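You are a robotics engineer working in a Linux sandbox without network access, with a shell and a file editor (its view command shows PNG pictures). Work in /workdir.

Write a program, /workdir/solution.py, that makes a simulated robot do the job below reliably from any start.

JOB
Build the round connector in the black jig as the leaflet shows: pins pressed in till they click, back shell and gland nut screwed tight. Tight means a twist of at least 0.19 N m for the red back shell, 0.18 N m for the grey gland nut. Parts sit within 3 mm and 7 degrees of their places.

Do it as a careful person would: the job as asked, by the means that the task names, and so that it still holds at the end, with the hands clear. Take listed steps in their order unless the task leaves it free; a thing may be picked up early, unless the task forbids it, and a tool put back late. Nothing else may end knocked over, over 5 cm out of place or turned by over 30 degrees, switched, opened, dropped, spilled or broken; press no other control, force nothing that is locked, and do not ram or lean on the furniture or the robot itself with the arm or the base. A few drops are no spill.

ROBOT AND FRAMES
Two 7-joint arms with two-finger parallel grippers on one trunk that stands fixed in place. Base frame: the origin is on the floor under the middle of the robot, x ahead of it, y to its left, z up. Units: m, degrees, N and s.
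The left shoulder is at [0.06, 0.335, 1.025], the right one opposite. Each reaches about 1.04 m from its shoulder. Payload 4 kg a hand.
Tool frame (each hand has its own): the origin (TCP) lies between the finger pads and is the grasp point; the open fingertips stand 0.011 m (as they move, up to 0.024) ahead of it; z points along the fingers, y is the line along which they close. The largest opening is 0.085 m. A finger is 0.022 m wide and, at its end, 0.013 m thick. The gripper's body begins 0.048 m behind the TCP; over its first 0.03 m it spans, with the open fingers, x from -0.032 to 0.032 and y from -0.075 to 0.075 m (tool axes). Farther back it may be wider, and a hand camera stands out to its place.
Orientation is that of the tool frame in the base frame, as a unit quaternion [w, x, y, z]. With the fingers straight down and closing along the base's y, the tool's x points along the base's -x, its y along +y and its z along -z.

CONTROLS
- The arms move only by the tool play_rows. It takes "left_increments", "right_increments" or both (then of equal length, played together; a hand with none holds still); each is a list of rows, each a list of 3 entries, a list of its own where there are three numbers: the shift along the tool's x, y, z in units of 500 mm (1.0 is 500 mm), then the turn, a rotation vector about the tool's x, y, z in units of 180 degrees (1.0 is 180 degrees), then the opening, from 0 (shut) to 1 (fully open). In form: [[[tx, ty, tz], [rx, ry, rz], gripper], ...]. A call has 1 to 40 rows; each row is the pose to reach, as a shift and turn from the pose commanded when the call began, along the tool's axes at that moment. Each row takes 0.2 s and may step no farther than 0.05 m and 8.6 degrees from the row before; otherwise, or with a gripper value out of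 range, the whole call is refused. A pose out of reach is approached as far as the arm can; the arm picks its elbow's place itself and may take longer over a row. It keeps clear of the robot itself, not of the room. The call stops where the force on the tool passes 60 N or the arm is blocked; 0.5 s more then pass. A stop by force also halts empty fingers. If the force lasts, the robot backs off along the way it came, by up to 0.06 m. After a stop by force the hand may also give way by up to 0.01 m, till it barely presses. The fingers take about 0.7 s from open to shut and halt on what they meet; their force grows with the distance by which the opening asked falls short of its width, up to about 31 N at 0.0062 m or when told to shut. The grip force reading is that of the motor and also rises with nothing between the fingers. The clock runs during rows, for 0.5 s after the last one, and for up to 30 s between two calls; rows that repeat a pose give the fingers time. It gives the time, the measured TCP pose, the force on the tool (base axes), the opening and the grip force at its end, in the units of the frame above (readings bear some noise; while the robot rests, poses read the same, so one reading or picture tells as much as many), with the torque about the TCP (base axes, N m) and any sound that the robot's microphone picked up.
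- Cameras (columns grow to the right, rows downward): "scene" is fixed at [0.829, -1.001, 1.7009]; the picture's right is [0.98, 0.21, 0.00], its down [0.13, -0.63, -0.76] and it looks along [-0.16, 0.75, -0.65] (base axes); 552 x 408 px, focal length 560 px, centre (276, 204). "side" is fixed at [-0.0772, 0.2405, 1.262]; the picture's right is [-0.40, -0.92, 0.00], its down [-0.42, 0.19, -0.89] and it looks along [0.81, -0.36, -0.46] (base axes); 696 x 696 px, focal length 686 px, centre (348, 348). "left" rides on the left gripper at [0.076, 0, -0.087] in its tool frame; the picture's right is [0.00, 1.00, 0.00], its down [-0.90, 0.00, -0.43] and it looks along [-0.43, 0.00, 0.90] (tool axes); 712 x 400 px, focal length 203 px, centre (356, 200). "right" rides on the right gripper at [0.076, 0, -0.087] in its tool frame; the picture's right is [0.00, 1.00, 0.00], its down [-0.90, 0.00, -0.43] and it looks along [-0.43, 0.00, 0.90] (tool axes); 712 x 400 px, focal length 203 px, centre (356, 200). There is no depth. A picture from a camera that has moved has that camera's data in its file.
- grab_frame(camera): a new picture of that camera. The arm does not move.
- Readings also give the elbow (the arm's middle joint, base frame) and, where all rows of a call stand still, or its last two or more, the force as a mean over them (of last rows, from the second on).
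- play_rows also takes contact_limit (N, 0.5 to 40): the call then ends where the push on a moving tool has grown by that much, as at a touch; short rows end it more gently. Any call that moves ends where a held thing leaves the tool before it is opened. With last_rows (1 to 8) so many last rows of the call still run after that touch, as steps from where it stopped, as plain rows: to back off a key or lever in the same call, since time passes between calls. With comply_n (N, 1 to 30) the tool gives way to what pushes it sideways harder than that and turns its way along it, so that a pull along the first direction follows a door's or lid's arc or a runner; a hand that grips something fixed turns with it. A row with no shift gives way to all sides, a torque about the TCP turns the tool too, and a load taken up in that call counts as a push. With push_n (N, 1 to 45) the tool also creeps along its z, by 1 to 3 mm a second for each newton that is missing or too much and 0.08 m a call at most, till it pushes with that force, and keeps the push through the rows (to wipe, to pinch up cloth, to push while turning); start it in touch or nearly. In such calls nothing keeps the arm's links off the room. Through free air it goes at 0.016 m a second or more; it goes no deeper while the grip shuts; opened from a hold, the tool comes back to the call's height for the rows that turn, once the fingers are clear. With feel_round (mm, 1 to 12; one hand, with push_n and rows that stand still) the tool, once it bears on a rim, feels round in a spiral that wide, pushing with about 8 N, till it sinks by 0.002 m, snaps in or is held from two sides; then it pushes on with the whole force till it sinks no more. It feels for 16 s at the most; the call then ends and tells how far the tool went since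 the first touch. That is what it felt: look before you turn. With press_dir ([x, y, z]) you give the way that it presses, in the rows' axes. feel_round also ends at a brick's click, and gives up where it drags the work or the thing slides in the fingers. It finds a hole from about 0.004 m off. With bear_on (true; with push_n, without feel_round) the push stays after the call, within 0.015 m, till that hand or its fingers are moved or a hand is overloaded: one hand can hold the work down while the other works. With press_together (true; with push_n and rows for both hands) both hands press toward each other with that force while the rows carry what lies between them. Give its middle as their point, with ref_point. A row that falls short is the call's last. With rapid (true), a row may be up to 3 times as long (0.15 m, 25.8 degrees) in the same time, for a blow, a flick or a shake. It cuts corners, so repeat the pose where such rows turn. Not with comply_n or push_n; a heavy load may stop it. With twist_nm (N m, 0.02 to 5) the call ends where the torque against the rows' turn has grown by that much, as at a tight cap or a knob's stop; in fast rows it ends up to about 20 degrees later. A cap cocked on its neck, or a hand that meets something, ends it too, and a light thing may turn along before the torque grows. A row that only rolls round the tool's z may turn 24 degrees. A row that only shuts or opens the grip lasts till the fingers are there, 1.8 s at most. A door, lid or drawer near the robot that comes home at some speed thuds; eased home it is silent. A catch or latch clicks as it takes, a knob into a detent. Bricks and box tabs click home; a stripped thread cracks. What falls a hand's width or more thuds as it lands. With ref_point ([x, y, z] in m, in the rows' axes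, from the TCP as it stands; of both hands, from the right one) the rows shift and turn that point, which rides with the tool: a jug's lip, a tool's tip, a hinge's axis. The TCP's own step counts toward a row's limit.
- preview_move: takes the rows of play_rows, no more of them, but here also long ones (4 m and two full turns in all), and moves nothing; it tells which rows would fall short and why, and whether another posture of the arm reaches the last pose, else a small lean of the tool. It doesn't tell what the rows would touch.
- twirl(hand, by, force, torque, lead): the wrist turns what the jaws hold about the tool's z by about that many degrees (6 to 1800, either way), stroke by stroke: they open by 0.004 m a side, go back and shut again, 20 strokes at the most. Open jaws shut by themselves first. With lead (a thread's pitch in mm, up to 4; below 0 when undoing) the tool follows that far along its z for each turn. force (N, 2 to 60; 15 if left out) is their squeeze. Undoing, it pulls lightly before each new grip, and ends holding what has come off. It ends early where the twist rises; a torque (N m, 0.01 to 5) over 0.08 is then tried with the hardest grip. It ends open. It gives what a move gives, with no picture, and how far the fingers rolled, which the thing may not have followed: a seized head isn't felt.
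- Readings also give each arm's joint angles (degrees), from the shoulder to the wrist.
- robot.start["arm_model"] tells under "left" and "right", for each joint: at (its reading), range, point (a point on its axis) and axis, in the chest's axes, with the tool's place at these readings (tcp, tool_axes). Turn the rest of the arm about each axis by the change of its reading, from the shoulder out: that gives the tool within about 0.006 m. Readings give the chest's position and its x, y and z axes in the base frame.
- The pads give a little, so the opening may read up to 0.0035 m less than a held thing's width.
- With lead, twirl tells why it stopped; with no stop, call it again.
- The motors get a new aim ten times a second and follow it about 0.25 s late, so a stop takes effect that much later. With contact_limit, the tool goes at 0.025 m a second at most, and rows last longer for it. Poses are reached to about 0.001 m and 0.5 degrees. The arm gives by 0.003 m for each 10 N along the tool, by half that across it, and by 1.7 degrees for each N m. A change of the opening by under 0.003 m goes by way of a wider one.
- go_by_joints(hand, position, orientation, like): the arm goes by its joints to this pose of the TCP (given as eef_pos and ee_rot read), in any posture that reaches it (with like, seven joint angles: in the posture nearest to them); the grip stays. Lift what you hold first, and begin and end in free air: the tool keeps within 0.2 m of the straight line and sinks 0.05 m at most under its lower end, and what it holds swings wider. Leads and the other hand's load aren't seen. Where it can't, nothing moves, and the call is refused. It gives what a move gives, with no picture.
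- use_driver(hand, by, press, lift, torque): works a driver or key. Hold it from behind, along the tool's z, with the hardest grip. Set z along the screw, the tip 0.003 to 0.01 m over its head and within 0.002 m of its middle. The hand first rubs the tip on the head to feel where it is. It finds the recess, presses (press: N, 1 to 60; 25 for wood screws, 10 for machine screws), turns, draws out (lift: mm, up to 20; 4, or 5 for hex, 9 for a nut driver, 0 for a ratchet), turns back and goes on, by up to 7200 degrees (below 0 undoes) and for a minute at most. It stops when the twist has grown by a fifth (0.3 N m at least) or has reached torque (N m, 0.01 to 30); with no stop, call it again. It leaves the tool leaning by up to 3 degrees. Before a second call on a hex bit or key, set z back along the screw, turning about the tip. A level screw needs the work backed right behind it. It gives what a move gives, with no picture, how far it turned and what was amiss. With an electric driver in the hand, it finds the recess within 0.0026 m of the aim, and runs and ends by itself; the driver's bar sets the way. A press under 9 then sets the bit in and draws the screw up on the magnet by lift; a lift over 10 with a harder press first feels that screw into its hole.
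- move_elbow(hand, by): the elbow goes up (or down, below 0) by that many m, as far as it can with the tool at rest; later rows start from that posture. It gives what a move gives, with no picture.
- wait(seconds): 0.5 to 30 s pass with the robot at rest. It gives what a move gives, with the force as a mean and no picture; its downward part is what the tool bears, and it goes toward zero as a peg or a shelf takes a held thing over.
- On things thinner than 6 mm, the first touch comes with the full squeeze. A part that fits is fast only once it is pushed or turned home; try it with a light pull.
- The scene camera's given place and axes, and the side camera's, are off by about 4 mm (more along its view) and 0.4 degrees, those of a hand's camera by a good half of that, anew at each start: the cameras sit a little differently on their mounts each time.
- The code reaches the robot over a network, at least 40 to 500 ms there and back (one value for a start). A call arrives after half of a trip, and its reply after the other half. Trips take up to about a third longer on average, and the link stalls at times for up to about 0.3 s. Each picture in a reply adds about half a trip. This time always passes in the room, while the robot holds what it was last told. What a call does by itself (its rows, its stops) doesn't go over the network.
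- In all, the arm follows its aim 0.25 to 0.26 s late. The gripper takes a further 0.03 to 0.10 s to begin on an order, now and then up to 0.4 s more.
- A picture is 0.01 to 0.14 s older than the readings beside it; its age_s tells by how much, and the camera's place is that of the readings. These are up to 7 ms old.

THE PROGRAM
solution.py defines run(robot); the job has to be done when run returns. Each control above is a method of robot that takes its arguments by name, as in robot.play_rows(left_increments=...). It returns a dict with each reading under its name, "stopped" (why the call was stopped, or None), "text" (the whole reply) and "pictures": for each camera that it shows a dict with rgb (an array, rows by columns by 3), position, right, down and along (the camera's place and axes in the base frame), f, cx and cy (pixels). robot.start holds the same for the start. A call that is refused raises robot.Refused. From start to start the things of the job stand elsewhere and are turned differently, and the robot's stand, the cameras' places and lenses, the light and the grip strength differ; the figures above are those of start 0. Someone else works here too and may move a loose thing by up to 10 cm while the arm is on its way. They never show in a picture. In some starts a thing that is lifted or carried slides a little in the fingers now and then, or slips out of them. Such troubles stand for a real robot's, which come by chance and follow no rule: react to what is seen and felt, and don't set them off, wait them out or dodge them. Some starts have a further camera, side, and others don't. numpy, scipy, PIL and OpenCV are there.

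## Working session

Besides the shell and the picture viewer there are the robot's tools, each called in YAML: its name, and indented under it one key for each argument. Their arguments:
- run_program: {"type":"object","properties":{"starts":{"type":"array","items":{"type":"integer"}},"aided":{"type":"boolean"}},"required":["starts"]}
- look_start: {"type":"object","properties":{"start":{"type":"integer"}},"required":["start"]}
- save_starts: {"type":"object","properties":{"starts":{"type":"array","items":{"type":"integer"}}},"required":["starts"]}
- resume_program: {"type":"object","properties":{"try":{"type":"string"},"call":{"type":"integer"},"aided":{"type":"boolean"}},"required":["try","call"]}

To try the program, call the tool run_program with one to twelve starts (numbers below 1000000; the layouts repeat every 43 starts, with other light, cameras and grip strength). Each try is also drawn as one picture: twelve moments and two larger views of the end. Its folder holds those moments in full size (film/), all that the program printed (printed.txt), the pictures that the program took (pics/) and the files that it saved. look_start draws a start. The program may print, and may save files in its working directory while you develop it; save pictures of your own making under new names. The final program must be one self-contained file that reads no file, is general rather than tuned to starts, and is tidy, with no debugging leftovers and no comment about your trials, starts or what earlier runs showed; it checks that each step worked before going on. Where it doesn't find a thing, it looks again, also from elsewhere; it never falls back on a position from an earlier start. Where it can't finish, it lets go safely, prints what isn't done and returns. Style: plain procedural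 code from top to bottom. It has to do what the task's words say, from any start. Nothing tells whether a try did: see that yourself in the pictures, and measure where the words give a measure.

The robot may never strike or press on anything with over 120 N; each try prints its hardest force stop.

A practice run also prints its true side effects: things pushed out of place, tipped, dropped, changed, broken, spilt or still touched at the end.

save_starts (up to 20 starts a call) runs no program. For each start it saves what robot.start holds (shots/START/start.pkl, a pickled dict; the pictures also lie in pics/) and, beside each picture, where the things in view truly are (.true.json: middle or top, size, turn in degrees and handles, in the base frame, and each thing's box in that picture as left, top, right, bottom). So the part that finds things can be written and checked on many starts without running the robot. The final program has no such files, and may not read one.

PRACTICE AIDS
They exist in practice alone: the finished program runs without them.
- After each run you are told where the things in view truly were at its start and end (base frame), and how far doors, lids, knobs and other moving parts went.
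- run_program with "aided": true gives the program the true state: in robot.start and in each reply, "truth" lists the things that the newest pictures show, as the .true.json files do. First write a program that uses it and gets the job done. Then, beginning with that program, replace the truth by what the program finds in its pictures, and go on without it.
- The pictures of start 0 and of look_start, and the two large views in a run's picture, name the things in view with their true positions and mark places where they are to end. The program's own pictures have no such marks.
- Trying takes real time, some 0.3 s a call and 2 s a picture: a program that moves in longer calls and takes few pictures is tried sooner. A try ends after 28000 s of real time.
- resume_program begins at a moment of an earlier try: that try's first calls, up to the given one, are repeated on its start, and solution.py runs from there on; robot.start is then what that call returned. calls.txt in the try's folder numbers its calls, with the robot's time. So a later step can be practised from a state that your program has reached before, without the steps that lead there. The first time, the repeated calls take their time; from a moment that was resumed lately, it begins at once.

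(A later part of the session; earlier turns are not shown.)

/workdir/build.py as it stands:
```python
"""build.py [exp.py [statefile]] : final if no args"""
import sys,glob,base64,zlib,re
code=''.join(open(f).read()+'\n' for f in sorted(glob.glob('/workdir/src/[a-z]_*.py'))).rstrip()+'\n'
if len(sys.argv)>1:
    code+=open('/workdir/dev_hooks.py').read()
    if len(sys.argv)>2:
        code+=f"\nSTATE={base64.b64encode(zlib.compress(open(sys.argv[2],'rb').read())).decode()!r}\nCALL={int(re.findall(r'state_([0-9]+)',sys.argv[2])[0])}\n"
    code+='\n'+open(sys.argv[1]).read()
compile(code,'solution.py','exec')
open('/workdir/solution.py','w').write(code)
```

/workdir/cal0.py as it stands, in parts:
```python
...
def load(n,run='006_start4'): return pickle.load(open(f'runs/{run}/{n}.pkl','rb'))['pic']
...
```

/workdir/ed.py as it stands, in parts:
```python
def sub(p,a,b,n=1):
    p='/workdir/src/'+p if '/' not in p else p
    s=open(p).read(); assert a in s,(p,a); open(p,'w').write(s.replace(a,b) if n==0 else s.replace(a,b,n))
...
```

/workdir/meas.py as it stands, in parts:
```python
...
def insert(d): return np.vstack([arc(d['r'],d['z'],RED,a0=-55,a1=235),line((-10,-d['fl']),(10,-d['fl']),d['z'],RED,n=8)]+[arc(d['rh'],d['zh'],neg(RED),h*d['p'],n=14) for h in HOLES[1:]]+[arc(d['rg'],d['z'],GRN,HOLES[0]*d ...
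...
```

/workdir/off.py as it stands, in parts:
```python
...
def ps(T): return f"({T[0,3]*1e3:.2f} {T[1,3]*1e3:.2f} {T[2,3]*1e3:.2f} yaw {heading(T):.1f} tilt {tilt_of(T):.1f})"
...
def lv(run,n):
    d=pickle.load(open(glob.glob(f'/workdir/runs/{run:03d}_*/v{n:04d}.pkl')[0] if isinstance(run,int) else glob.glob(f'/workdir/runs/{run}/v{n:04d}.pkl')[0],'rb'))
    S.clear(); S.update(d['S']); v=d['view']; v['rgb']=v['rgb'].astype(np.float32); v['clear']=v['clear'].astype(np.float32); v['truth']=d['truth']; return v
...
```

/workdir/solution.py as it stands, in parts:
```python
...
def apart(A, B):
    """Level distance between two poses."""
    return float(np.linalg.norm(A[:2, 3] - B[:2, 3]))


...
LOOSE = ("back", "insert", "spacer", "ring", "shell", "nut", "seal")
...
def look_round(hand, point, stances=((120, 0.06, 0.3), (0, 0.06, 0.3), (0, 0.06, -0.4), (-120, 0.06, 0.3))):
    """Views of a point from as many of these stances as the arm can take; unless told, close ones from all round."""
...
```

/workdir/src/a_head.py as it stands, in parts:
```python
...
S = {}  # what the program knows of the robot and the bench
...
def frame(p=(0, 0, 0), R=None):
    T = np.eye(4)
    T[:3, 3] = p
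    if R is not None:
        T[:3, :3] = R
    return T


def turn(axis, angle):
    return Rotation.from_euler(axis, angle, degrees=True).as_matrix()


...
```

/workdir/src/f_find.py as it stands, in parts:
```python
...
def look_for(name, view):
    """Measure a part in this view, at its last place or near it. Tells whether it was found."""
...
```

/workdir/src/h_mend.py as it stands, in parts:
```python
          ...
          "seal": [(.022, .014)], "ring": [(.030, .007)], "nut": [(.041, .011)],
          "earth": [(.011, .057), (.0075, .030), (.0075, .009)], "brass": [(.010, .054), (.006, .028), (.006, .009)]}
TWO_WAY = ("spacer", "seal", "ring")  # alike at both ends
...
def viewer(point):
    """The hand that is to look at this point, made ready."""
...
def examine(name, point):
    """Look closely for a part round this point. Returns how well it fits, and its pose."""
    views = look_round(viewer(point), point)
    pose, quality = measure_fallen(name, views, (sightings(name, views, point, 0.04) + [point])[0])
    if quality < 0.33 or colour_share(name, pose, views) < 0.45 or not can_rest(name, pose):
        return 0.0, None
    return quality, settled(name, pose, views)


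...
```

```bash
cd /workdir && cat > t19.py <<'E'
from off import *
S.update(pickle.load(open('runs/039_start2156/state_0179_mishap.pkl','rb')))
for k,p in S['things'].items(): print(k,ps(p))
name='earth'
pose=frame((.650,.0409,.7438),turn('z',-143.3)@turn('x',0))
v=lv('039_start2156',95) if glob.glob('runs/039_start2156/v0095.pkl') else None
print(sorted(glob.glob('runs/039_start2156/v*.pkl')))
for t in v['truth']: print(t)
for k,p in S['things'].items(): print(k,ps(p))
E
python t19.py | cut -c1-260; cat src/e_move.py | sed -n 1,329p
```

```text
leaflet (803.75 248.75 739.76 yaw -42.0 tilt 0.0)
jig (572.61 77.75 739.76 yaw -44.9 tilt 0.0)
rack (362.17 190.97 739.76 yaw 138.0 tilt 0.0)
earth (634.37 52.04 803.08 yaw 73.2 tilt 14.0)
brass 1 (412.71 145.47 746.76 yaw 138.0 tilt 0.0)
brass 2 (387.44 168.22 746.76 yaw 138.0 tilt 0.0)
brass 3 (336.91 213.72 746.76 yaw 138.0 tilt 0.0)
brass 4 (311.64 236.47 746.76 yaw 138.0 tilt 0.0)
back (788.75 -121.25 739.76 yaw -0.0 tilt 0.0)
insert (572.32 77.36 769.76 yaw -44.9 tilt 0.0)
spacer (631.25 3.75 739.76 yaw -0.0 tilt 0.0)
ring (668.75 163.75 739.76 yaw -0.0 tilt 0.0)
shell (572.42 77.27 743.76 yaw -44.9 tilt 0.0)
nut (653.75 -146.25 739.76 yaw -0.0 tilt 0.0)
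seal (796.25 -13.75 739.76 yaw -0.0 tilt 0.0)
['runs/039_start2156/v0003.pkl', 'runs/039_start2156/v0005.pkl', 'runs/039_start2156/v0007.pkl', 'runs/039_start2156/v0009.pkl', 'runs/039_start2156/v0011.pkl', 'runs/039_start2156/v0017.pkl', 'runs/039_start2156/v0019.pkl', 'runs/039_start2156/v0027.pkl', 'ru
shell
insert
spacer
seal
ring
earth
brass
back
nut
door lever
door
rack
leaflet
leaflet (803.75 248.75 739.76 yaw -42.0 tilt 0.0)
jig (572.61 77.75 739.76 yaw -44.9 tilt 0.0)
rack (362.17 190.97 739.76 yaw 138.0 tilt 0.0)
earth (634.37 52.04 803.08 yaw 73.2 tilt 14.0)
brass 1 (412.71 145.47 746.76 yaw 138.0 tilt 0.0)
brass 2 (387.44 168.22 746.76 yaw 138.0 tilt 0.0)
brass 3 (336.91 213.72 746.76 yaw 138.0 tilt 0.0)
brass 4 (311.64 236.47 746.76 yaw 138.0 tilt 0.0)
back (788.75 -121.25 739.76 yaw -0.0 tilt 0.0)
insert (572.32 77.36 769.76 yaw -44.9 tilt 0.0)
spacer (631.25 3.75 739.76 yaw -0.0 tilt 0.0)
ring (668.75 163.75 739.76 yaw -0.0 tilt 0.0)
shell (572.42 77.27 743.76 yaw -44.9 tilt 0.0)
nut (653.75 -146.25 739.76 yaw -0.0 tilt 0.0)
seal (796.25 -13.75 739.76 yaw -0.0 tilt 0.0)

# ---------------------------------------------------------------- the robot's controls

def ask(control, **arguments):
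    try:
        reply = getattr(S["robot"], control)(**arguments)
    except S["robot"].Refused as refusal:
        raise Trouble("the robot refused: %s" % refusal)
    if "left_eef_pos" in reply:
        S["now"] = reply
    S["heard"] += str(reply.get("heard", ""))
    return reply


def tool(hand):
    w, x, y, z = S["now"][hand + "_ee_rot"]
    return frame(S["now"][hand + "_eef_pos"], Rotation.from_quat([x, y, z, w]).as_matrix())


def snap(camera):
    return make_view(camera, ask("grab_frame", camera=camera)["pictures"][camera], S["now"])


def offset(A, B):
    """The shift (m) and the turn (degrees) that lead from A to B, in A's axes."""
    D = np.linalg.inv(A) @ B
    return D[:3, 3], Rotation.from_matrix(D[:3, :3]).as_rotvec(degrees=True)


def between(A, B, stride):
    shift, rotation = offset(A, B)
    n = int(max(np.linalg.norm(shift) / stride, np.linalg.norm(rotation) / 8.4)) + 1
    return [nudged(A, np.r_[shift, np.radians(rotation)] * k / n) for k in range(1, n + 1)]


def row(hand, shift, rotation):
    return [(shift / 0.5).tolist(), (rotation / 180).tolist(), S["opening"][hand] / FULL_OPENING]


def glide(hand, poses, stride=0.048, rest=0, **options):
    """Lead the tool straight from pose to pose. Returns why it stopped, or None."""
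    while poses:
        here = tool(hand)
        poses = [T for A, B in zip([here] + poses, poses) for T in between(A, B, stride)]
        moves = [offset(here, T) for T in poses]
        n = 1
        while n < min(len(moves), 40 - rest) and np.linalg.norm(moves[n][1] - moves[n - 1][1]) < 8.5:
            n += 1
        poses = poses[n:]
        rows = [row(hand, *move) for move in moves[:n]]
        rows += rows[-1:] * (0 if poses else rest)
        stopped = ask("play_rows", **{hand + "_increments": rows}, **options)["stopped"]
        if stopped:
            return stopped
    return None


def stay(hand, count, **options):
    return ask("play_rows", **{hand + "_increments": [row(hand, np.zeros(3), np.zeros(3))] * count}, **options)


def set_opening(hand, width):
    """Open or shut the fingers; returns the opening that they reach."""
    S["opening"][hand] = float(np.clip(width, 0, FULL_OPENING))
    return stay(hand, 2)[hand + "_width"]


def settle(hand, T, within=0.0004, point=(0, 0, 0)):
    """Correct the tool's pose until this point of it is where T puts it."""
    for _ in range(4):
        here = tool(hand)
        miss = np.linalg.norm(carry(here, np.array(point)) - carry(T, np.array(point)))
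        if miss < within and np.linalg.norm(offset(here, T)[1]) < 1000 * within:
            break
        glide(hand, [T], stride=0.02, rest=1)


# ---------------------------------------------------------------- reach and room

UPPER_ARM, FOREARM, WRIST = 0.421, 0.315, 0.3095  # the last from the middle of the wrist to the TCP
NEAREST, FARTHEST = 0.262, 0.730  # of the wrist from the shoulder
SIDE = {"left": 1, "right": -1}


def shoulder(hand):
    return np.array(S["now"]["chest position"]) + (0.06, 0.335 * SIDE[hand], 0)


def arm_line(hand, T):
    return T[:3, 3] - WRIST * T[:3, 2] - shoulder(hand)


def wrist_roll(hand, T):
    """How far the tool's yaw is from the middle of the wrist's range."""
    return wrap(heading(T) - bearing(arm_line(hand, T)) - 168 * SIDE[hand])


def strain(hand, T):
    """0 for an easy pose, more near the arm's limits, infinite beyond them. The elbow is taken to be up."""
    d = arm_line(hand, T)
    length = np.linalg.norm(d)
    if not NEAREST - 0.001 < length < FARTHEST + 0.001:
        return np.inf
    dip = np.arccos((FOREARM ** 2 + length ** 2 - UPPER_ARM ** 2) / (2 * FOREARM * length)) - np.arcsin(d[2] / length)
    R = (turn("z", bearing(d)) @ turn("y", np.degrees(dip) + 90)).T @ T[:3, :3]
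    swing, bend, roll = Rotation.from_matrix(R).as_euler("ZYZ", degrees=True)
    loads = np.array([(length - 0.69) / (FARTHEST - 0.69 + 0.001), (0.33 - length) / (0.33 - NEAREST + 0.001),
                      (abs(wrap(roll + 168 * SIDE[hand])) - 100) / 50, (abs(swing) - 80) / 40,
                      (bend - 100) / 14, (22 - bend) / 12])
    return np.inf if loads.max() > 1 else float((np.maximum(loads, 0) ** 2).sum())


def within_reach(hand, T):
    """T moved level toward or away from the shoulder as far as the arm needs."""
    d = arm_line(hand, T)
    length = np.clip(np.linalg.norm(d), NEAREST, FARTHEST)
    return shifted(T, along(bearing(d)) * (np.sqrt(max(length ** 2 - d[2] ** 2, 0)) - np.hypot(d[0], d[1])))


def hand_balls(hand, T, width):
    """Balls (x, y, z, radius) that fill the hand and the forearm."""
    tip, y = fingertip(width), width / 2
    balls = [(0, 0, -0.11, 0.042), (0.082, 0, -0.096, 0.021)] + [(0.057, side, -0.151, 0.03) for side in (-0.015, 0.04)]
    balls += [(0, 0, -z, 0.048) for z in (0.16, 0.21, 0.26, WRIST)]
    for s in (1, -1):
        balls += [(x, s * (y + 0.007), tip - z, 0.008) for x in (-0.004, 0.004) for z in (0.007, 0.018, 0.030)]
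        balls += [(0, s * (y + 0.017), tip - 0.052, 0.019), (0, s * (0.046 + 0.2 * y), -0.075, 0.021),
                  (0, s * 0.02, -0.068, 0.022)]
    balls = np.array(balls)
    balls[:, :3] = carry(T, balls[:, :3])
    d = arm_line(hand, T)
    forearm = [np.r_[shoulder(hand) + d * (1 - back / np.linalg.norm(d)), 0.05] for back in (0.08, 0.16)]
    return np.vstack([balls, forearm])


def part_balls(name, pose):
    """Balls that fill a part."""
    balls = []
    for r, bottom, top in BODIES[kind_of(name)]:
        r = 0.04 if name == "shell" and bottom else r
        size = min(r, (top - bottom) / 2, 0.008)
        for z in (bottom + size, top - size):
            balls += [np.r_[(r - size) * along(a) + z * UP, size + 0.001] for a in range(0, 360, 45)]
    balls = np.array(balls)
    balls[:, :3] = carry(pose, balls[:, :3])
    return balls


def wall_gap(X, leaflet):
    """How far these points are from the wall behind the bench and the leaflet, less a margin for its fittings."""
    bench, half = S["outline"]
    k = int(abs(leaflet[:3, 1] @ bench[:3, 1]) > 0.7)
    normal = bench[:3, k] * np.sign(leaflet[:3, 1] @ bench[:3, k])
    return max(bench[:3, 3] @ normal + half[k], leaflet[:3, 3] @ normal + 0.13) - 0.045 - X @ normal


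def gaps(X, skip=()):
    """How far these points are from the nearest thing on the bench."""
    found = [np.ones(X.shape[:-1])]
    for name, pose in S["things"].items():
        if name in skip:
            continue
        x, y, z = np.moveaxis(carry(np.linalg.inv(pose), X), -1, 0)
        if name == "leaflet":
            found += [np.max([np.abs(x) - 0.212, 0.5 * z - 0.866 * (y + 0.098), z - 0.266], axis=0), wall_gap(X, pose)]
        outside = [(np.abs(x) - a, np.abs(y) - b, -0.01 - z, z - h) for a, b, h in BLOCKS.get(name, ())]
        outside += [(np.hypot(x, y) - r, bottom - z, z - top) for r, bottom, top in BODIES.get(kind_of(name), ())]
        found += [np.linalg.norm(np.maximum(d, 0), axis=0) + np.minimum(np.max(d, axis=0), 0) for d in outside]
    return np.min(found, axis=0)


def room(balls, skip=()):
    """The least gap between a set of balls and the things on the bench."""
    return (gaps(balls[..., :3], skip) - balls[..., 3]).min(-1)


def room_at(hand, T, lifts=0.0):
    """The least gap round the hand and what it holds, with the tool at T or that much higher."""
    balls, skip = hand_balls(hand, T, max(S["opening"][hand], S["now"][hand + "_width"])), ()
    if S["held"]:
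        balls, skip = np.vstack([balls, part_balls(S["held"]["name"], T @ S["held"]["pose"])]), (S["held"]["name"],)
    balls = balls + np.multiply.outer(lifts, (0, 0, 1, 0))[..., None, :]
    return np.minimum(room(balls, skip), (balls[..., 2] - balls[..., 3]).min(-1) - S["bench"] + 0.005)


def crossing(hand, A, B, bow, rolled):
    """Poses from A, where the wrist has about that roll, to B.

    The wrist rolls by way of the middle of its range, with the hand upright if need be.
    """
    turned = (wrist_roll(hand, B) - rolled - wrap(wrist_roll(hand, A) - rolled)
              + bearing(arm_line(hand, B)) - bearing(arm_line(hand, A)))
    shift, leans = B[:3, 3] - A[:3, 3], np.array([leaning(A), leaning(B)])
    for knots, turns, dips in (((0, 1), (0, 1), leans), ((0, 0.25, 0.75, 1), (0, 0, 1, 1), (leans[0], 0, 0, leans[1]))):
        rates = np.hypot(np.diff(turns) * turned, np.diff(dips)) / np.diff(knots)
        n = int(max((np.linalg.norm(shift) + np.linalg.norm(bow)) / pace(), rates.max() / 7.8)) + 1
        way = [within_reach(hand, tool_pose(A[:3, 3] + t * shift + np.sin(np.pi * t) * bow,
                                            heading(A) + turned * np.interp(t, knots, turns),
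                                            np.interp(t, knots, dips)))
               for t in np.linspace(0, 1, n + 1)]
        if np.abs(leans).max() < 10 or all(strain(hand, T) < np.inf for T in way):
            break
    return way


def pace():
    """The longest step of a row: what is held goes slowly."""
    return 0.02 if S["held"] else 0.044


def raised(hand, way, wanted):
    """A way lifted as far as it takes to keep the wanted gap, and the gap that it does keep."""
    lifts = np.r_[np.arange(0, 0.06, 0.005), np.arange(0.06, 0.25, 0.015)]
    free = np.array([np.minimum.accumulate(room_at(hand, T, lifts)[::-1])[::-1] for T in way])
    needed = lifts[(free >= np.minimum(wanted, free[:, -1:])).argmax(1)]
    run = np.r_[0, np.cumsum([apart(A, B) + 0.003 for A, B in zip(way, way[1:])])]
    needed = (needed - 1.2 * np.maximum(0, np.abs(run[:, None] - run) - 1.1 * np.diff(run).max())).max(1)
    return [within_reach(hand, shifted(T, lift * UP)) for T, lift in zip(way, needed)], min(wanted, free[:, -1].min())


def drawback(way):
    """What speaks against a way: its length and height, and how near the bench's edge a held part could fall."""
    X, held = np.array([T[:3, 3] for T in way]), S["held"]
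    if not held:
        return X[:, 2].mean() + 0.2 * np.linalg.norm(np.diff(X[:, :2], axis=0), axis=1).sum()
    fall = np.array([[max(heights(kind_of(held["name"]), T @ held["pose"])[0] - S["bench"] - 0.01, 0)] for T in way])
    outward = (X - S["things"]["jig"][:3, 3]) * (1, 1, 0)
    end = X + 1.5 * fall * outward / (np.linalg.norm(outward, axis=1, keepdims=True) + 0.01)
    return 0.01 * (np.exp(-np.maximum(inside_bench(end), 0) / (fall[:, 0] + 0.012)) + 2 * fall[:, 0] + 0.015).sum()


def route(hand, goal):
    """A way to goal that keeps clear of everything known.

    So that a fall does little, a held part stays low and may come at the jig from a side where the bench is wide.
    """
    here, held, jig = tool(hand), S["held"], S["things"].get("jig", goal)
    far = apart(here, goal) > 0.03 or np.linalg.norm(offset(here, goal)[1]) > 20
    wanted = (0.011 if held else 0.016) if far else min(0.01, room_at(hand, here), room_at(hand, goal)) - 0.001
    level = (min if held else max)(here[2, 3], goal[2, 3])
    A, B = (shifted(T, min(level - T[2, 3], 0.1) * UP) for T in (here, goal))
    gates, ways = [], []
    if held and held["name"] in LOOSE and apart(goal, jig) < 0.05 < apart(here, goal):
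        gates = [shifted(B, 0.12 * along(side)) for side in range(0, 360, 30)]
    for gate in [B] + [gate for gate in gates if strain(hand, gate) < 1]:
        across = along(bearing(gate[:3, 3] - A[:3, 3]) + 90)
        for bow in (0, 0.07, -0.07, 0.035, -0.035)[:1 if apart(A, gate) < 0.08 else 5 if gate is B else 3]:
            way = crossing(hand, A, gate, bow * across, -SIDE[hand] * S["now"][hand + "_joint angles"][6])
            if gate is not B:
                way += crossing(hand, gate, B, np.zeros(3), wrist_roll(hand, gate))[1:]
            ways.append(raised(hand, way, wanted))
    way, gap = min(ways, key=lambda entry: drawback(entry[0]) - 20 * entry[1])
    if gap < min(wanted, 0, room_at(hand, here, 0.2) - 0.002):
        raise Trouble("there is no free way for the hand")
    descent = np.arange(way[-1][2, 3] - goal[2, 3], 0, -pace())
    return way + [within_reach(hand, shifted(goal, z * UP)) for z in descent] + [goal]


def reachable(hand, goal, *further):
    """Whether there is a free way to goal, and the arm can follow it and then go on through the further poses."""
    try:
        way = route(hand, goal)
    except Trouble:
        return False
    for T in further:
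        way += crossing(hand, way[-1], T, np.zeros(3), wrist_roll(hand, way[-1]))[1:]
    rows, last = [], np.zeros(3)
    for T in way[::-(len(way) // 40 + 1)][::-1]:
        shift, rotation = offset(tool(hand), T)
        long_way = rotation * (1 - 360 / max(np.linalg.norm(rotation), 1e-6))
        last = min(rotation, long_way, key=lambda option: np.linalg.norm(option - last))
        rows.append(row(hand, shift, last))
    return "fall short" not in ask("preview_move", **{hand + "_increments": rows})["text"]


def unwind(hand):
    """Bring the arm back to its usual posture, high over the bench."""
    here = tool(hand)
    glide(hand, [within_reach(hand, shifted(here, z * UP)) for z in np.arange(0, S["bench"] + 0.35 - here[2, 3], 0.02)])
    poses = [tool_pose(shoulder(hand) + distance * along(direction) + 0.06 * UP, direction + 180)
             for distance in (0.5, 0.42, 0.34) for direction in range(-45, 46, 15)]
    for T in sorted(poses, key=lambda T: apart(T, tool(hand)) - 3 * min(room_at(hand, T), 0.15))[:6]:
        x, y, z, w = Rotation.from_matrix(T[:3, :3]).as_quat()
        try:
            ask("go_by_joints", hand=hand, position=T[:3, 3].tolist(), orientation=[w, x, y, z],
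                like=[wrap(180 - heading(T)), 20, 0, 85, 0, 75, 0])
            return
        except Trouble:
            continue


def travel(hand, goal, rest=2, within=0.006):
    """Go to goal through free air."""
    for attempt in range(3):
        if attempt == 2 or abs(S["now"][hand + "_joint angles"][4]) > 100 and S["now"][hand + "_joint angles"][5] < 0:
            unwind(hand)
        stopped = glide(hand, route(hand, goal), stride=pace() + 0.004, rest=rest)
        if stopped:
            raise Trouble("the arm was stopped on its way: " + stopped)
        if close_to(tool(hand), goal, within, 500 * within):
            return
    raise Trouble("the arm does not reach")


def close_to(A, B, distance, angle):
    shift, rotation = offset(A, B)
    return np.linalg.norm(shift) < distance and np.linalg.norm(rotation) < angle


def park(hand):
    """Take the hand up and aside."""
    roll = np.clip(wrist_roll(hand, tool(hand)), -120, 120)
    poses = [tool_pose(shoulder(hand) + 0.33 * along(side * SIDE[hand]) + 0.03 * UP, (side + 168) * SIDE[hand] + roll)
             for side in (50, 65, 80)]
    if all(np.linalg.norm(offset(tool(hand), T)[0]) > 0.03 for T in poses):
        travel(hand, max(poses, key=lambda T: min(room_at(hand, T), 0.02)), rest=0, within=0.05)


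def other(hand):
    return HANDS[hand == "left"]


def use(hand):
    """Make way for this hand, and free a shoulder that is turned the wrong way round."""
    if S["busy"] != hand:
        park(other(hand))
        S["busy"] = hand
    if S["now"][hand + "_joint angles"][1] < 0:
        unwind(hand)
```

```bash
cd /workdir && grep -n "" runs/039_start2171/printed.txt | cut -c1-200 | sed -n '/FORCED DROP brass 2/,$p' | head -80; grep -n "" runs/039_start2171/calls.txt | head -5
```

```text
126:[249 645s] FORCED DROP brass 2 (384.3 -210.0 743.7 y-32.1 t13.9) h 4 jig 65
127:Trying again: forced drop
128:[253 651s] MISHAP {'brass': [{'centre': [0.375, 0.115, 0.778], 'yaw': -83.0, 'tilt': 0, 'foot_top_z': [0.747, 0.81]}, {'centre': [0.38, 0.081, 0.778], 'yaw': -83.0, 'tilt': 0, 'foot_top_z': [0.747
129:[253 651s] checkpoint mishap
130:[264 673s] fallen brass 2 (380.7 -233.8 744.6 y11.8 t88.7) q 0.78 colour 0.82 ERR [-0.4 -0.4  1.3] tilt 87 dyaw 0.0
131:[264 673s] examined [ 394.14 -212.32  835.14] 0.78
132:[264 673s] FOUND brass 2 (380.9 -234.1 742.9 y11.9 t88.0) ERR [-0.3 -0.6  0. ] tilt 87 dyaw 0.0
133:[264 673s] FOUND ran 24 edge 141
134:[264 673s] options brass 2 [(19.3, 'r', -20, 0.024), (19.8, 'r', -30, 0.024), (21.0, 'l', -20, 0.024)]
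135:[264 673s] options brass 2 [(2.5, 'r', 0, 0.075), (2.5, 'r', 0, 0.075), (2.6, 'r', 0, 0.075), (2.6, 'r', 0, 0.075)]
136:[266 697s] pick_fallen brass 2 True right cost 2.5 yaw -78 lean 0 open 0.075 slide 0 [] [ 16.  33.   0. 121.  -1.  27.  87.]
137:Trying again: the fingers missed the brass 2
138:[274 708s] MISHAP {'brass': [{'centre': [0.375, 0.115, 0.778], 'yaw': -83.0, 'tilt': 0, 'foot_top_z': [0.747, 0.81]}, {'centre': [0.38, 0.081, 0.778], 'yaw': -83.0, 'tilt': 0, 'foot_top_z': [0.747
139:[274 708s] checkpoint mishap
140:[284 729s] fallen brass 2 (381.4 -222.6 750.6 y24.5 t102.2) q 0.04 colour 0.00 ERR [ -4.6 -73.8 -41. ] tilt 0 dyaw -0.0
141:[284 729s] examined [ 411.73 -227.57  744.  ] 0.0
142:[300 790s] fallen brass 2 (468.2 -211.4 744.9 y10.3 t89.1) q 0.80 colour 0.75 ERR [0.2 0.2 1.4] tilt 87 dyaw -0.0
143:[300 790s] examined [ 512.25 -203.9   746.19] 0.8
144:[300 790s] FOUND brass 2 (468.3 -211.3 743.0 y10.3 t88.0) ERR [0.3 0.2 0.1] tilt 87 dyaw -0.0
145:[300 790s] options brass 2 []
146:[300 790s] options brass 2 [(0.9, 'r', 10, 0.02), (1.3, 'r', 0, 0.02), (1.6, 'l', 0, 0.02), (1.7, 'l', -10, 0.02)]
147:[302 818s] pick_fallen brass 2 True right cost 0.9 yaw -170 lean 10 open 0.02 slide 0 [] [ 42.  40.  37. 116. -50.  30.  40.]
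148:Trying again: the fingers missed the brass 2
149:[309 827s] MISHAP {'brass': [{'centre': [0.375, 0.115, 0.778], 'yaw': -83.0, 'tilt': 0, 'foot_top_z': [0.747, 0.81]}, {'centre': [0.38, 0.081, 0.778], 'yaw': -83.0, 'tilt': 0, 'foot_top_z': [0.747
150:[309 827s] checkpoint mishap
151:[319 851s] fallen brass 2 (469.6 -215.1 743.9 y5.4 t88.2) q 0.81 colour 0.73 ERR [-0.  -0.2  0.9] tilt 87 dyaw -0.0
152:[319 851s] examined [ 499.28 -205.8   744.06] 0.81
153:[319 851s] FOUND brass 2 (469.7 -215.6 743.0 y5.9 t88.0) ERR [ 0.1 -0.4  0. ] tilt 87 dyaw 0.0
154:[319 851s] options brass 2 []
155:[319 851s] options brass 2 [(1.7, 'l', -10, 0.02), (1.7, 'l', 0, 0.02), (2.0, 'r', 0, 0.02), (2.1, 'l', -20, 0.02)]
156:[322 880s] pick_fallen brass 2 True left cost 1.7 yaw 6 lean -10 open 0.02 slide 0 [] [ 44.  68. -35.  47.  44.  70. 102.]
157:Trying again: the fingers missed the brass 2
158:[329 889s] MISHAP {'brass': [{'centre': [0.375, 0.115, 0.778], 'yaw': -83.0, 'tilt': 0, 'foot_top_z': [0.747, 0.81]}, {'centre': [0.38, 0.081, 0.778], 'yaw': -83.0, 'tilt': 0, 'foot_top_z': [0.747
159:[329 889s] checkpoint mishap
160:[340 919s] fallen brass 2 (471.1 -223.8 744.4 y3.0 t88.7) q 0.80 colour 0.75 ERR [-0.5 -0.2  1.1] tilt 87 dyaw 0.0
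161:[340 919s] examined [ 501.05 -212.43  744.05] 0.8
162:[340 919s] FOUND brass 2 (471.2 -224.2 742.9 y3.3 t88.0) ERR [-0.4 -0.4  0. ] tilt 87 dyaw 0.0
163:[340 919s] options brass 2 []
164:[340 919s] options brass 2 [(0.9, 'r', 10, 0.02), (1.5, 'r', 0, 0.02), (1.7, 'l', 10, 0.02), (2.2, 'l', 20, 0.02)]
165:[342 946s] pick_fallen brass 2 True right cost 0.9 yaw -177 lean 10 open 0.02 slide 0 [] [ 37.  38.  31. 114. -39.  27.  24.]
166:Trying again: the fingers missed the brass 2
167:[347 953s] MISHAP {'brass': [{'centre': [0.375, 0.115, 0.778], 'yaw': -83.0, 'tilt': 0, 'foot_top_z': [0.747, 0.81]}, {'centre': [0.38, 0.081, 0.778], 'yaw': -83.0, 'tilt': 0, 'foot_top_z': [0.747
168:[347 953s] checkpoint mishap
169:[357 977s] fallen brass 2 (472.0 -220.8 743.8 y6.1 t87.9) q 0.79 colour 0.74 ERR [-0.7 -0.4  1. ] tilt 87 dyaw 0.0
170:[357 977s] examined [ 502.63 -222.43  744.05] 0.79
171:[357 977s] FOUND brass 2 (472.1 -220.9 742.9 y6.2 t88.0) ERR [-0.6 -0.5  0. ] tilt 87 dyaw -0.0
172:[357 977s] options brass 2 []
173:[357 977s] options brass 2 [(1.6, 'r', 0, 0.02), (2.3, 'r', 10, 0.02), (2.7, 'l', 0, 0.02), (2.7, 'l', 0, 0.02)]
174:[359 1007s] pick_fallen brass 2 True right cost 1.6 yaw -174 lean 0 open 0.02 slide 0 [] [ 39.  42.  37. 108. -37.  42.  26.]
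175:[364 1014s] picked brass 2 [-9.45  0.   21.97] axis [57.26 -0.01]
176:[367 1031s] play_rows {'stopped': 'TOUCH z764.8'} [0.3, -0.5, 0.9] w 0.0055
177:[369 1034s] set_down brass 2 (490.5 19.0 742.9 y99.9 t88.0) lean 0
178:[377 1053s] fallen brass 2 (491.6 19.2 744.9 y100.4 t88.9) q 0.77 colour 0.95 ERR [-0.1 -0.9  1.5] tilt 87 dyaw 0.0
179:[377 1053s] examined [485.    50.   744.03] 0.77
180:[377 1053s] FOUND brass 2 (491.1 19.1 742.9 y100.0 t88.0) ERR [-0.3 -0.9  0. ] tilt 87 dyaw 0.0
181:[377 1053s] options brass 2 [(4.4, 'r', -30, 0.024), (5.8, 'r', -40, 0.024), (6.8, 'l', -30, 0.024), (6.9, 'l', -40, 0.024)]
182:[379 1077s] pick_fallen brass 2 True right cost 4.4 yaw -80 lean -30 open 0.024 slide 0 [(-63, 58)] [64. 71. 30. 41. -5. 90. 52.]
183:[388 1089s] picked brass 2 [-41.97  -0.16  52.31] axis [48.52  0.18]
184:[390 1096s] held brass 2 q 0.79 [-42.5   -0.95  51.96] axis [48.66  1.  ] w 0.0095
185:[390 1096s]        ERR [-0.4 -0.7 -1.3] tilt 1 dyaw 0.0
186:[396 1104s] set_in brass 2 [-0.57  0.76 22.23]
187:[402 1115s] play_rows {'stopped': 'TOUCH z839.8', 'heard': 'snap'} [-0.2, -0.5, 1.1] w 0.0001
188:[402 1115s] touch brass 2 proud -0.1
189:[403 1117s] play_rows {'push': "{'push_n': 8} z839.5"} [-1.0, 0.3, 8.7] w 0.0001
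190:The connector is built.
191:====================================================================================================================================================================================================
1:1 16.8 s play_rows
2:2 19.7 s play_rows
3:3 20.0 s grab_frame
4:4 26.2 s play_rows
5:5 26.4 s grab_frame
```

```bash
cd /workdir && cat dev_hooks.py | cut -c1-220
```

```text
# ================= development hooks
import pickle, base64, time, traceback, zlib
np.set_printoptions(precision=2, suppress=True, linewidth=200)
D = {"calls": 0, "truth": {}, "n": 0, "views": []}
SHORT={'flanged shell':'shell','orange insert':'insert','white pin spacer':'spacer','black rubber seal':'seal','yellow clamp ring':'ring','green earth pin':'earth','brass pin':'brass','red back shell':'back','grey gland 
def ps(T): return f"({T[0,3]*1e3:.1f} {T[1,3]*1e3:.1f} {T[2,3]*1e3:.1f} y{heading(T):.1f} t{tilt_of(T):.1f})"
def log(*a): print(f"[{D['calls']} {S['now']['time_s']:.0f}s]", *a)
def tr(kind):
    return [({k: v for k, v in t.items() if k not in ('name', 'box', 'size', 'box_px')}) for t in D["truth"].get(kind, [])]
_ask = ask
def ask(control, **arguments):
    D["calls"] += 1
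    r = _ask(control, **arguments)
    if r.get("truth"):
        seen = {}
        for t in r["truth"]: seen.setdefault(SHORT.get(t["name"], t["name"]), []).append(t)
        D["truth"].update(seen)
    extra = {k: v for k, v in r.items() if not k.startswith(("left", "right", "chest")) and k not in ("text", "pictures", "truth", "time_s") and v and not k.startswith("stopped in") and control != "preview_move"}
    if control == "preview_move" and "short" in r["text"]: log("preview", r["text"][:150])
    if extra.get("stopped") and "as much as was asked" in extra["stopped"]: extra["stopped"] = "TOUCH z%.1f" % (tool(S["busy"])[2, 3] * 1000)
    if "push_n" in arguments: extra["push"] = "%s z%.1f" % ({k: v for k, v in arguments.items() if k in ("push_n", "feel_round")}, tool(S["busy"])[2, 3] * 1000)
    if extra:
        h = S.get("busy") or "right"
        log(control, {k: str(v)[:70 if k == 'stopped' and 'as much as' in str(v) else 400] for k, v in extra.items()}, r.get(h + "_contact_force"), "w", r.get(h + "_width"))
    return r
_snap = snap
def snap(camera):
    v = _snap(camera)
    D["n"] += 1
    keep = {k: v[k] for k in v if k != "rgb" and k != "clear"}
    keep.update(rgb=v["rgb"].astype(np.uint8), clear=v["clear"].astype(np.uint8))
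    pickle.dump({"view": keep, "S": state(), "truth": D["truth"]}, open(f"v{D['calls']:04d}.pkl", "wb"))
    return v
def state(): return {k: v for k, v in S.items() if k != "robot" and k != "now"} | {"now": {k: v for k, v in S["now"].items() if k != "pictures"}}
def checkpoint(tag):
    pickle.dump(state(), open(f"state_{D['calls']:04d}_{tag.replace(' ','')}.pkl", "wb")); log("checkpoint", tag)
def spy(name, after):
    f = globals()[name]
    def g(*a, **k):
        r = f(*a, **k)
        try: after(r, *a, **k)
        except Exception: traceback.print_exc()
        return r
    globals()[name] = g
spy("look_for", lambda r, name, *a, **k: log("look_for", name, r, ps(S["things"][name]), "q", round(D.get("q", 0), 2)))
spy("measure", lambda r, *a, **k: D.update(q=r[1]))
spy("choose_grasp", lambda r, name, *a: log("choose", name, r[0], ps(r[1]), r[2]))
spy("look_at_held", lambda r: log("held", S["held"]["name"], "q", r and round(r, 2), S["held"]["pose"][:3, 3] * 1000, "axis", np.degrees(S["held"]["pose"][:2, 2]), "w", S["now"][S["held"]["hand"] + "_width"]))
spy("grip", lambda r, hand, name, w: log("picked", name, S["held"]["pose"][:3, 3] * 1000, "axis", np.degrees(S["held"]["pose"][:2, 2])))
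spy("calibrate", lambda r, hand: log("calibrated", hand, ps(S["things"]["jig"]), S["mount"][hand] * 1000, round(match("jig", S["things"]["jig"], r), 2)))
spy("survey", lambda r, v: log("survey", S["bench"], {k: ps(p) for k, p in S["things"].items() if not k.startswith("brass")}))
def terr(name, T):
    best = None
    for t in D["truth"].get(kind_of(name), []):
        if "centre" not in t: continue
        h = {"shell": .038, "insert": .026, "earth": .066, "brass": .063, "spacer": .012, "back": .076, "seal": .022, "ring": .012, "nut": .0265}[kind_of(name)]
        c = carry(T, np.array([0, .0018 * (name == "insert"), h / 2])); d = (c - t["centre"]) * 1000
        if best is None or np.linalg.norm(d) < np.linalg.norm(best[0]): best = (d, t["tilt"], round(wrap(heading(T) - t["yaw"], PERIOD.get(name, 1e-3)), 1))
    return "" if best is None else f"ERR {np.round(best[0],1)} tilt {best[1]} dyaw {best[2]}"
spy("fit", lambda r, *a, **k: D.update(qf=r[1], pf=r[0]))
spy("check_seated", lambda r, hand, name: log("seated", name, "q", round(D["qf"], 2), "off", (D["pf"][:3, 3] - seat_of(name)[:3, 3]) * 1000, terr(name, D["pf"])))
spy("look_at_held", lambda r: log("      ", terr(S["held"]["name"], tool(S["held"]["hand"]) @ S["held"]["pose"])))
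spy("look_for", lambda r, name, *a, **k: log("      ", terr(name, S["things"][name])))
spy("set_in", lambda r, hand, name: log("set_in", name, ((tool(hand) @ S["held"]["pose"])[:3, 3] - seat_of(name)[:3, 3]) * 1000))
def resume(robot):
    S.update(pickle.loads(zlib.decompress(base64.b64decode(STATE)))); S.update(robot=robot, now=robot.start); S.setdefault("heard", ""); S.setdefault("tried", []); S.setdefault("handled", []); D["calls"] = CALL
spy("measure_fallen", lambda r, name, views, m: log("fallen", name, ps(r[0]), "q %.2f colour %.2f" % (r[1], colour_share(name, r[0], views)), terr(name, r[0])))
spy("search", lambda r, name: log("FOUND", name, ps(S["things"][name]), terr(name, S["things"][name])))
spy("set_down", lambda r, hand, name, *a: log("set_down", name, ps(S["things"][name]), "lean", round(leaning(tool(hand)))))
spy("unwind", lambda r, hand: log("UNWOUND", np.round(S["now"][hand + "_joint angles"])))
spy("slide_free", lambda r, name, hs: hs and log("PUSHED", name, r, ps(S["things"][name])))
spy("follow_rack", lambda r, name: log("rack", ps(S["things"]["rack"]), tr("rack")))
spy("go_over", lambda r, name, h, *f: log("pick_fallen", name, r, h["hand"], "cost %.1f" % h["cost"], "yaw", round(heading(h["poses"][0])), "lean", round(leaning(h["poses"][0])), "open", h["opening"], "slide %.0f" % (apa
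spy("ranked", lambda r, name, holds: log("options", name, [(float(round(o["cost"], 1)), o["hand"][0], round(leaning(o["poses"][0])), round(o["opening"], 3)) for o in r[:4]]))
spy("examine", lambda r, name, p: log("examined", p * 1000, round(r[0], 2)))
_make_safe = make_safe
def make_safe():
    if len(S["built"]) < len(ORDER): log("MISHAP", {k: tr(k) for k in D["truth"] if k == kind_of(ORDER[len(S["built"])])}); checkpoint("mishap")
    _make_safe()
_bwc = build_with_care
def build_with_care(name):
    checkpoint(name); _bwc(name)
def pad(): print("=" * 2400, "built", len(S["built"]), "t", S["now"]["time_s"])
spy("touch_top", lambda r, hand, name, h: log("touch", name, "proud %.1f" % ((tool(hand)[2, 3] - r[2, 3]) * 1000)))
```

```bash
cd /workdir && cat > t19.py <<'E'
from off import *
import os
ns=[int(os.path.basename(f)[1:5]) for f in sorted(glob.glob('runs/039_start2156/v*.pkl'))]
print(ns)
for grp in ([89,91,93,95],[105,107,109,111]):
    vs=[lv('039_start2156',n) for n in grp if n in ns]
    print(vs[-1]['truth']['spacer'])
    for v in vs:
        keep=S['things']['spacer']; t=time.time()
        r=look_for('spacer',v); print(r,ps(S['things']['spacer']),round(time.time()-t,2)); S['things']['spacer']=keep
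E
python t19.py | cut -c1-360; cat src/d_fit.py | sed -n '/^def measure/,$p'
```

```text
[3, 5, 7, 9, 11, 17, 19, 27, 29, 39, 41, 43, 50, 52, 65, 68, 78, 89, 91, 93, 95, 97, 99, 101, 103, 105, 107, 109, 111, 113, 115, 117, 119, 121, 123, 125, 127, 129, 131, 133, 135, 137, 139, 141, 143, 146, 148, 150, 152, 154, 156, 158, 160, 163, 165, 167, 169, 172, 174, 177, 179, 183, 185, 187, 189, 191, 193, 195, 197, 199, 201, 203, 205, 207, 209, 211, 213, 2
[{'name': 'white pin spacer', 'centre': [0.636, -0.003, 0.746], 'size': [0.045, 0.045, 0.012], 'yaw': -150.0, 'tilt': 0, 'foot_top_z': [0.74, 0.752]}]
True (635.21 -3.13 739.76 yaw -6.4 tilt 0.0) 0.26
True (635.52 -3.16 739.76 yaw 65.5 tilt 0.0) 0.26
True (635.37 -2.90 739.76 yaw 65.8 tilt 0.0) 0.27
True (635.54 -3.01 739.76 yaw 65.9 tilt 0.0) 0.29
[{'name': 'white pin spacer', 'centre': [0.636, -0.003, 0.746], 'size': [0.045, 0.045, 0.012], 'yaw': -150.0, 'tilt': 0, 'foot_top_z': [0.74, 0.752]}]
True (635.19 -2.92 739.76 yaw -6.3 tilt 0.0) 0.25
True (635.13 -3.10 739.76 yaw -6.4 tilt 0.0) 0.25
True (635.38 -2.85 739.76 yaw 65.7 tilt 0.0) 0.25
True (635.22 -2.76 739.76 yaw -6.0 tilt 0.0) 0.29
def measure(kind, guess, views, span=0.006, any_yaw=False, spread=STANDING, covers=()):
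    """The pose of an upright thing that stands within span of guess, and how well it fits."""
    steps = np.arange(-span, span + 1e-6, 0.001)
    yaws = np.arange(0, PERIOD.get(kind, 1), 4) if any_yaw else [0]
    starts = []
    for pose in scan(kind, [guess @ upright((0, 0, 0), yaw) for yaw in yaws], box_corners(steps, steps, [0]),
                     views[-1:], covers):
        if len(starts) < 5 and all(abs(wrap(heading(pose) - heading(other))) > 30 for other in starts):
            starts.append(pose)
    if kind not in PERIOD:
        spread = spread[:5] + (0.01,)
    fits = [fit(kind, pose, views, spread, covers=covers) for pose in starts]
    return max(fits, key=lambda entry: entry[1], default=(guess, 0.0))
```

```bash
cd /workdir && cat > tmp/e.py <<'E'
import sys; sys.path.insert(0,'/workdir')
from ed import *
sub('src/h_mend.py','''    """Look closely for a part round this point. Returns how well it fits, and its pose."""
    views = look_round(viewer(point), point)
''','''    """Look closely for a part round this point, and at its neighbours. Returns how well it fits, and its pose."""
    views = look_round(viewer(point), point)
    for thing in LOOSE:
        if thing not in S["built"] + [name] and apart(S["things"][thing], frame(point)) < 0.1:
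            any(look_for(thing, view) for view in views)
''')
sub('src/h_mend.py','''"earth": [(.011, .057), (.0075, .030), (.0075, .009)], "brass": [(.010, .054), (.006, .028), (.006, .009)]}''','''"earth": [(.011, .057), (.0075, .024), (.0075, .009)], "brass": [(.010, .054), (.006, .021), (.006, .009)]}''')
E
cat ed.py; python tmp/e.py; grep -n "WAISTS" src/*.py; cp -r src tmp/src_040; python build.py; python -c "import solution"; wc solution.py
```

```text
def sub(p,a,b,n=1):
    p='/workdir/src/'+p if '/' not in p else p
    s=open(p).read(); assert a in s,(p,a); open(p,'w').write(s.replace(a,b) if n==0 else s.replace(a,b,n))
def cut(p,a,b,new):
    p='/workdir/src/'+p if '/' not in p else p
    s=open(p).read(); i=s.index(a); j=s.index(b,i) if b else len(s); open(p,'w').write(s[:i]+new+s[j:])
src/h_mend.py:5:WAISTS = {"shell": [(.060, .024)], "insert": [(.045, .018)], "spacer": [(.045, .007)], "back": [(.059, .032)],
src/h_mend.py:222:    core = carry(pose, np.outer([waist for _, waist in WAISTS[kind]], UP))
src/h_mend.py:299:                for k, (width, waist) in enumerate(WAISTS[kind][:1 if 0 in tilts else None]):
  2147  13379 100136 solution.py
```

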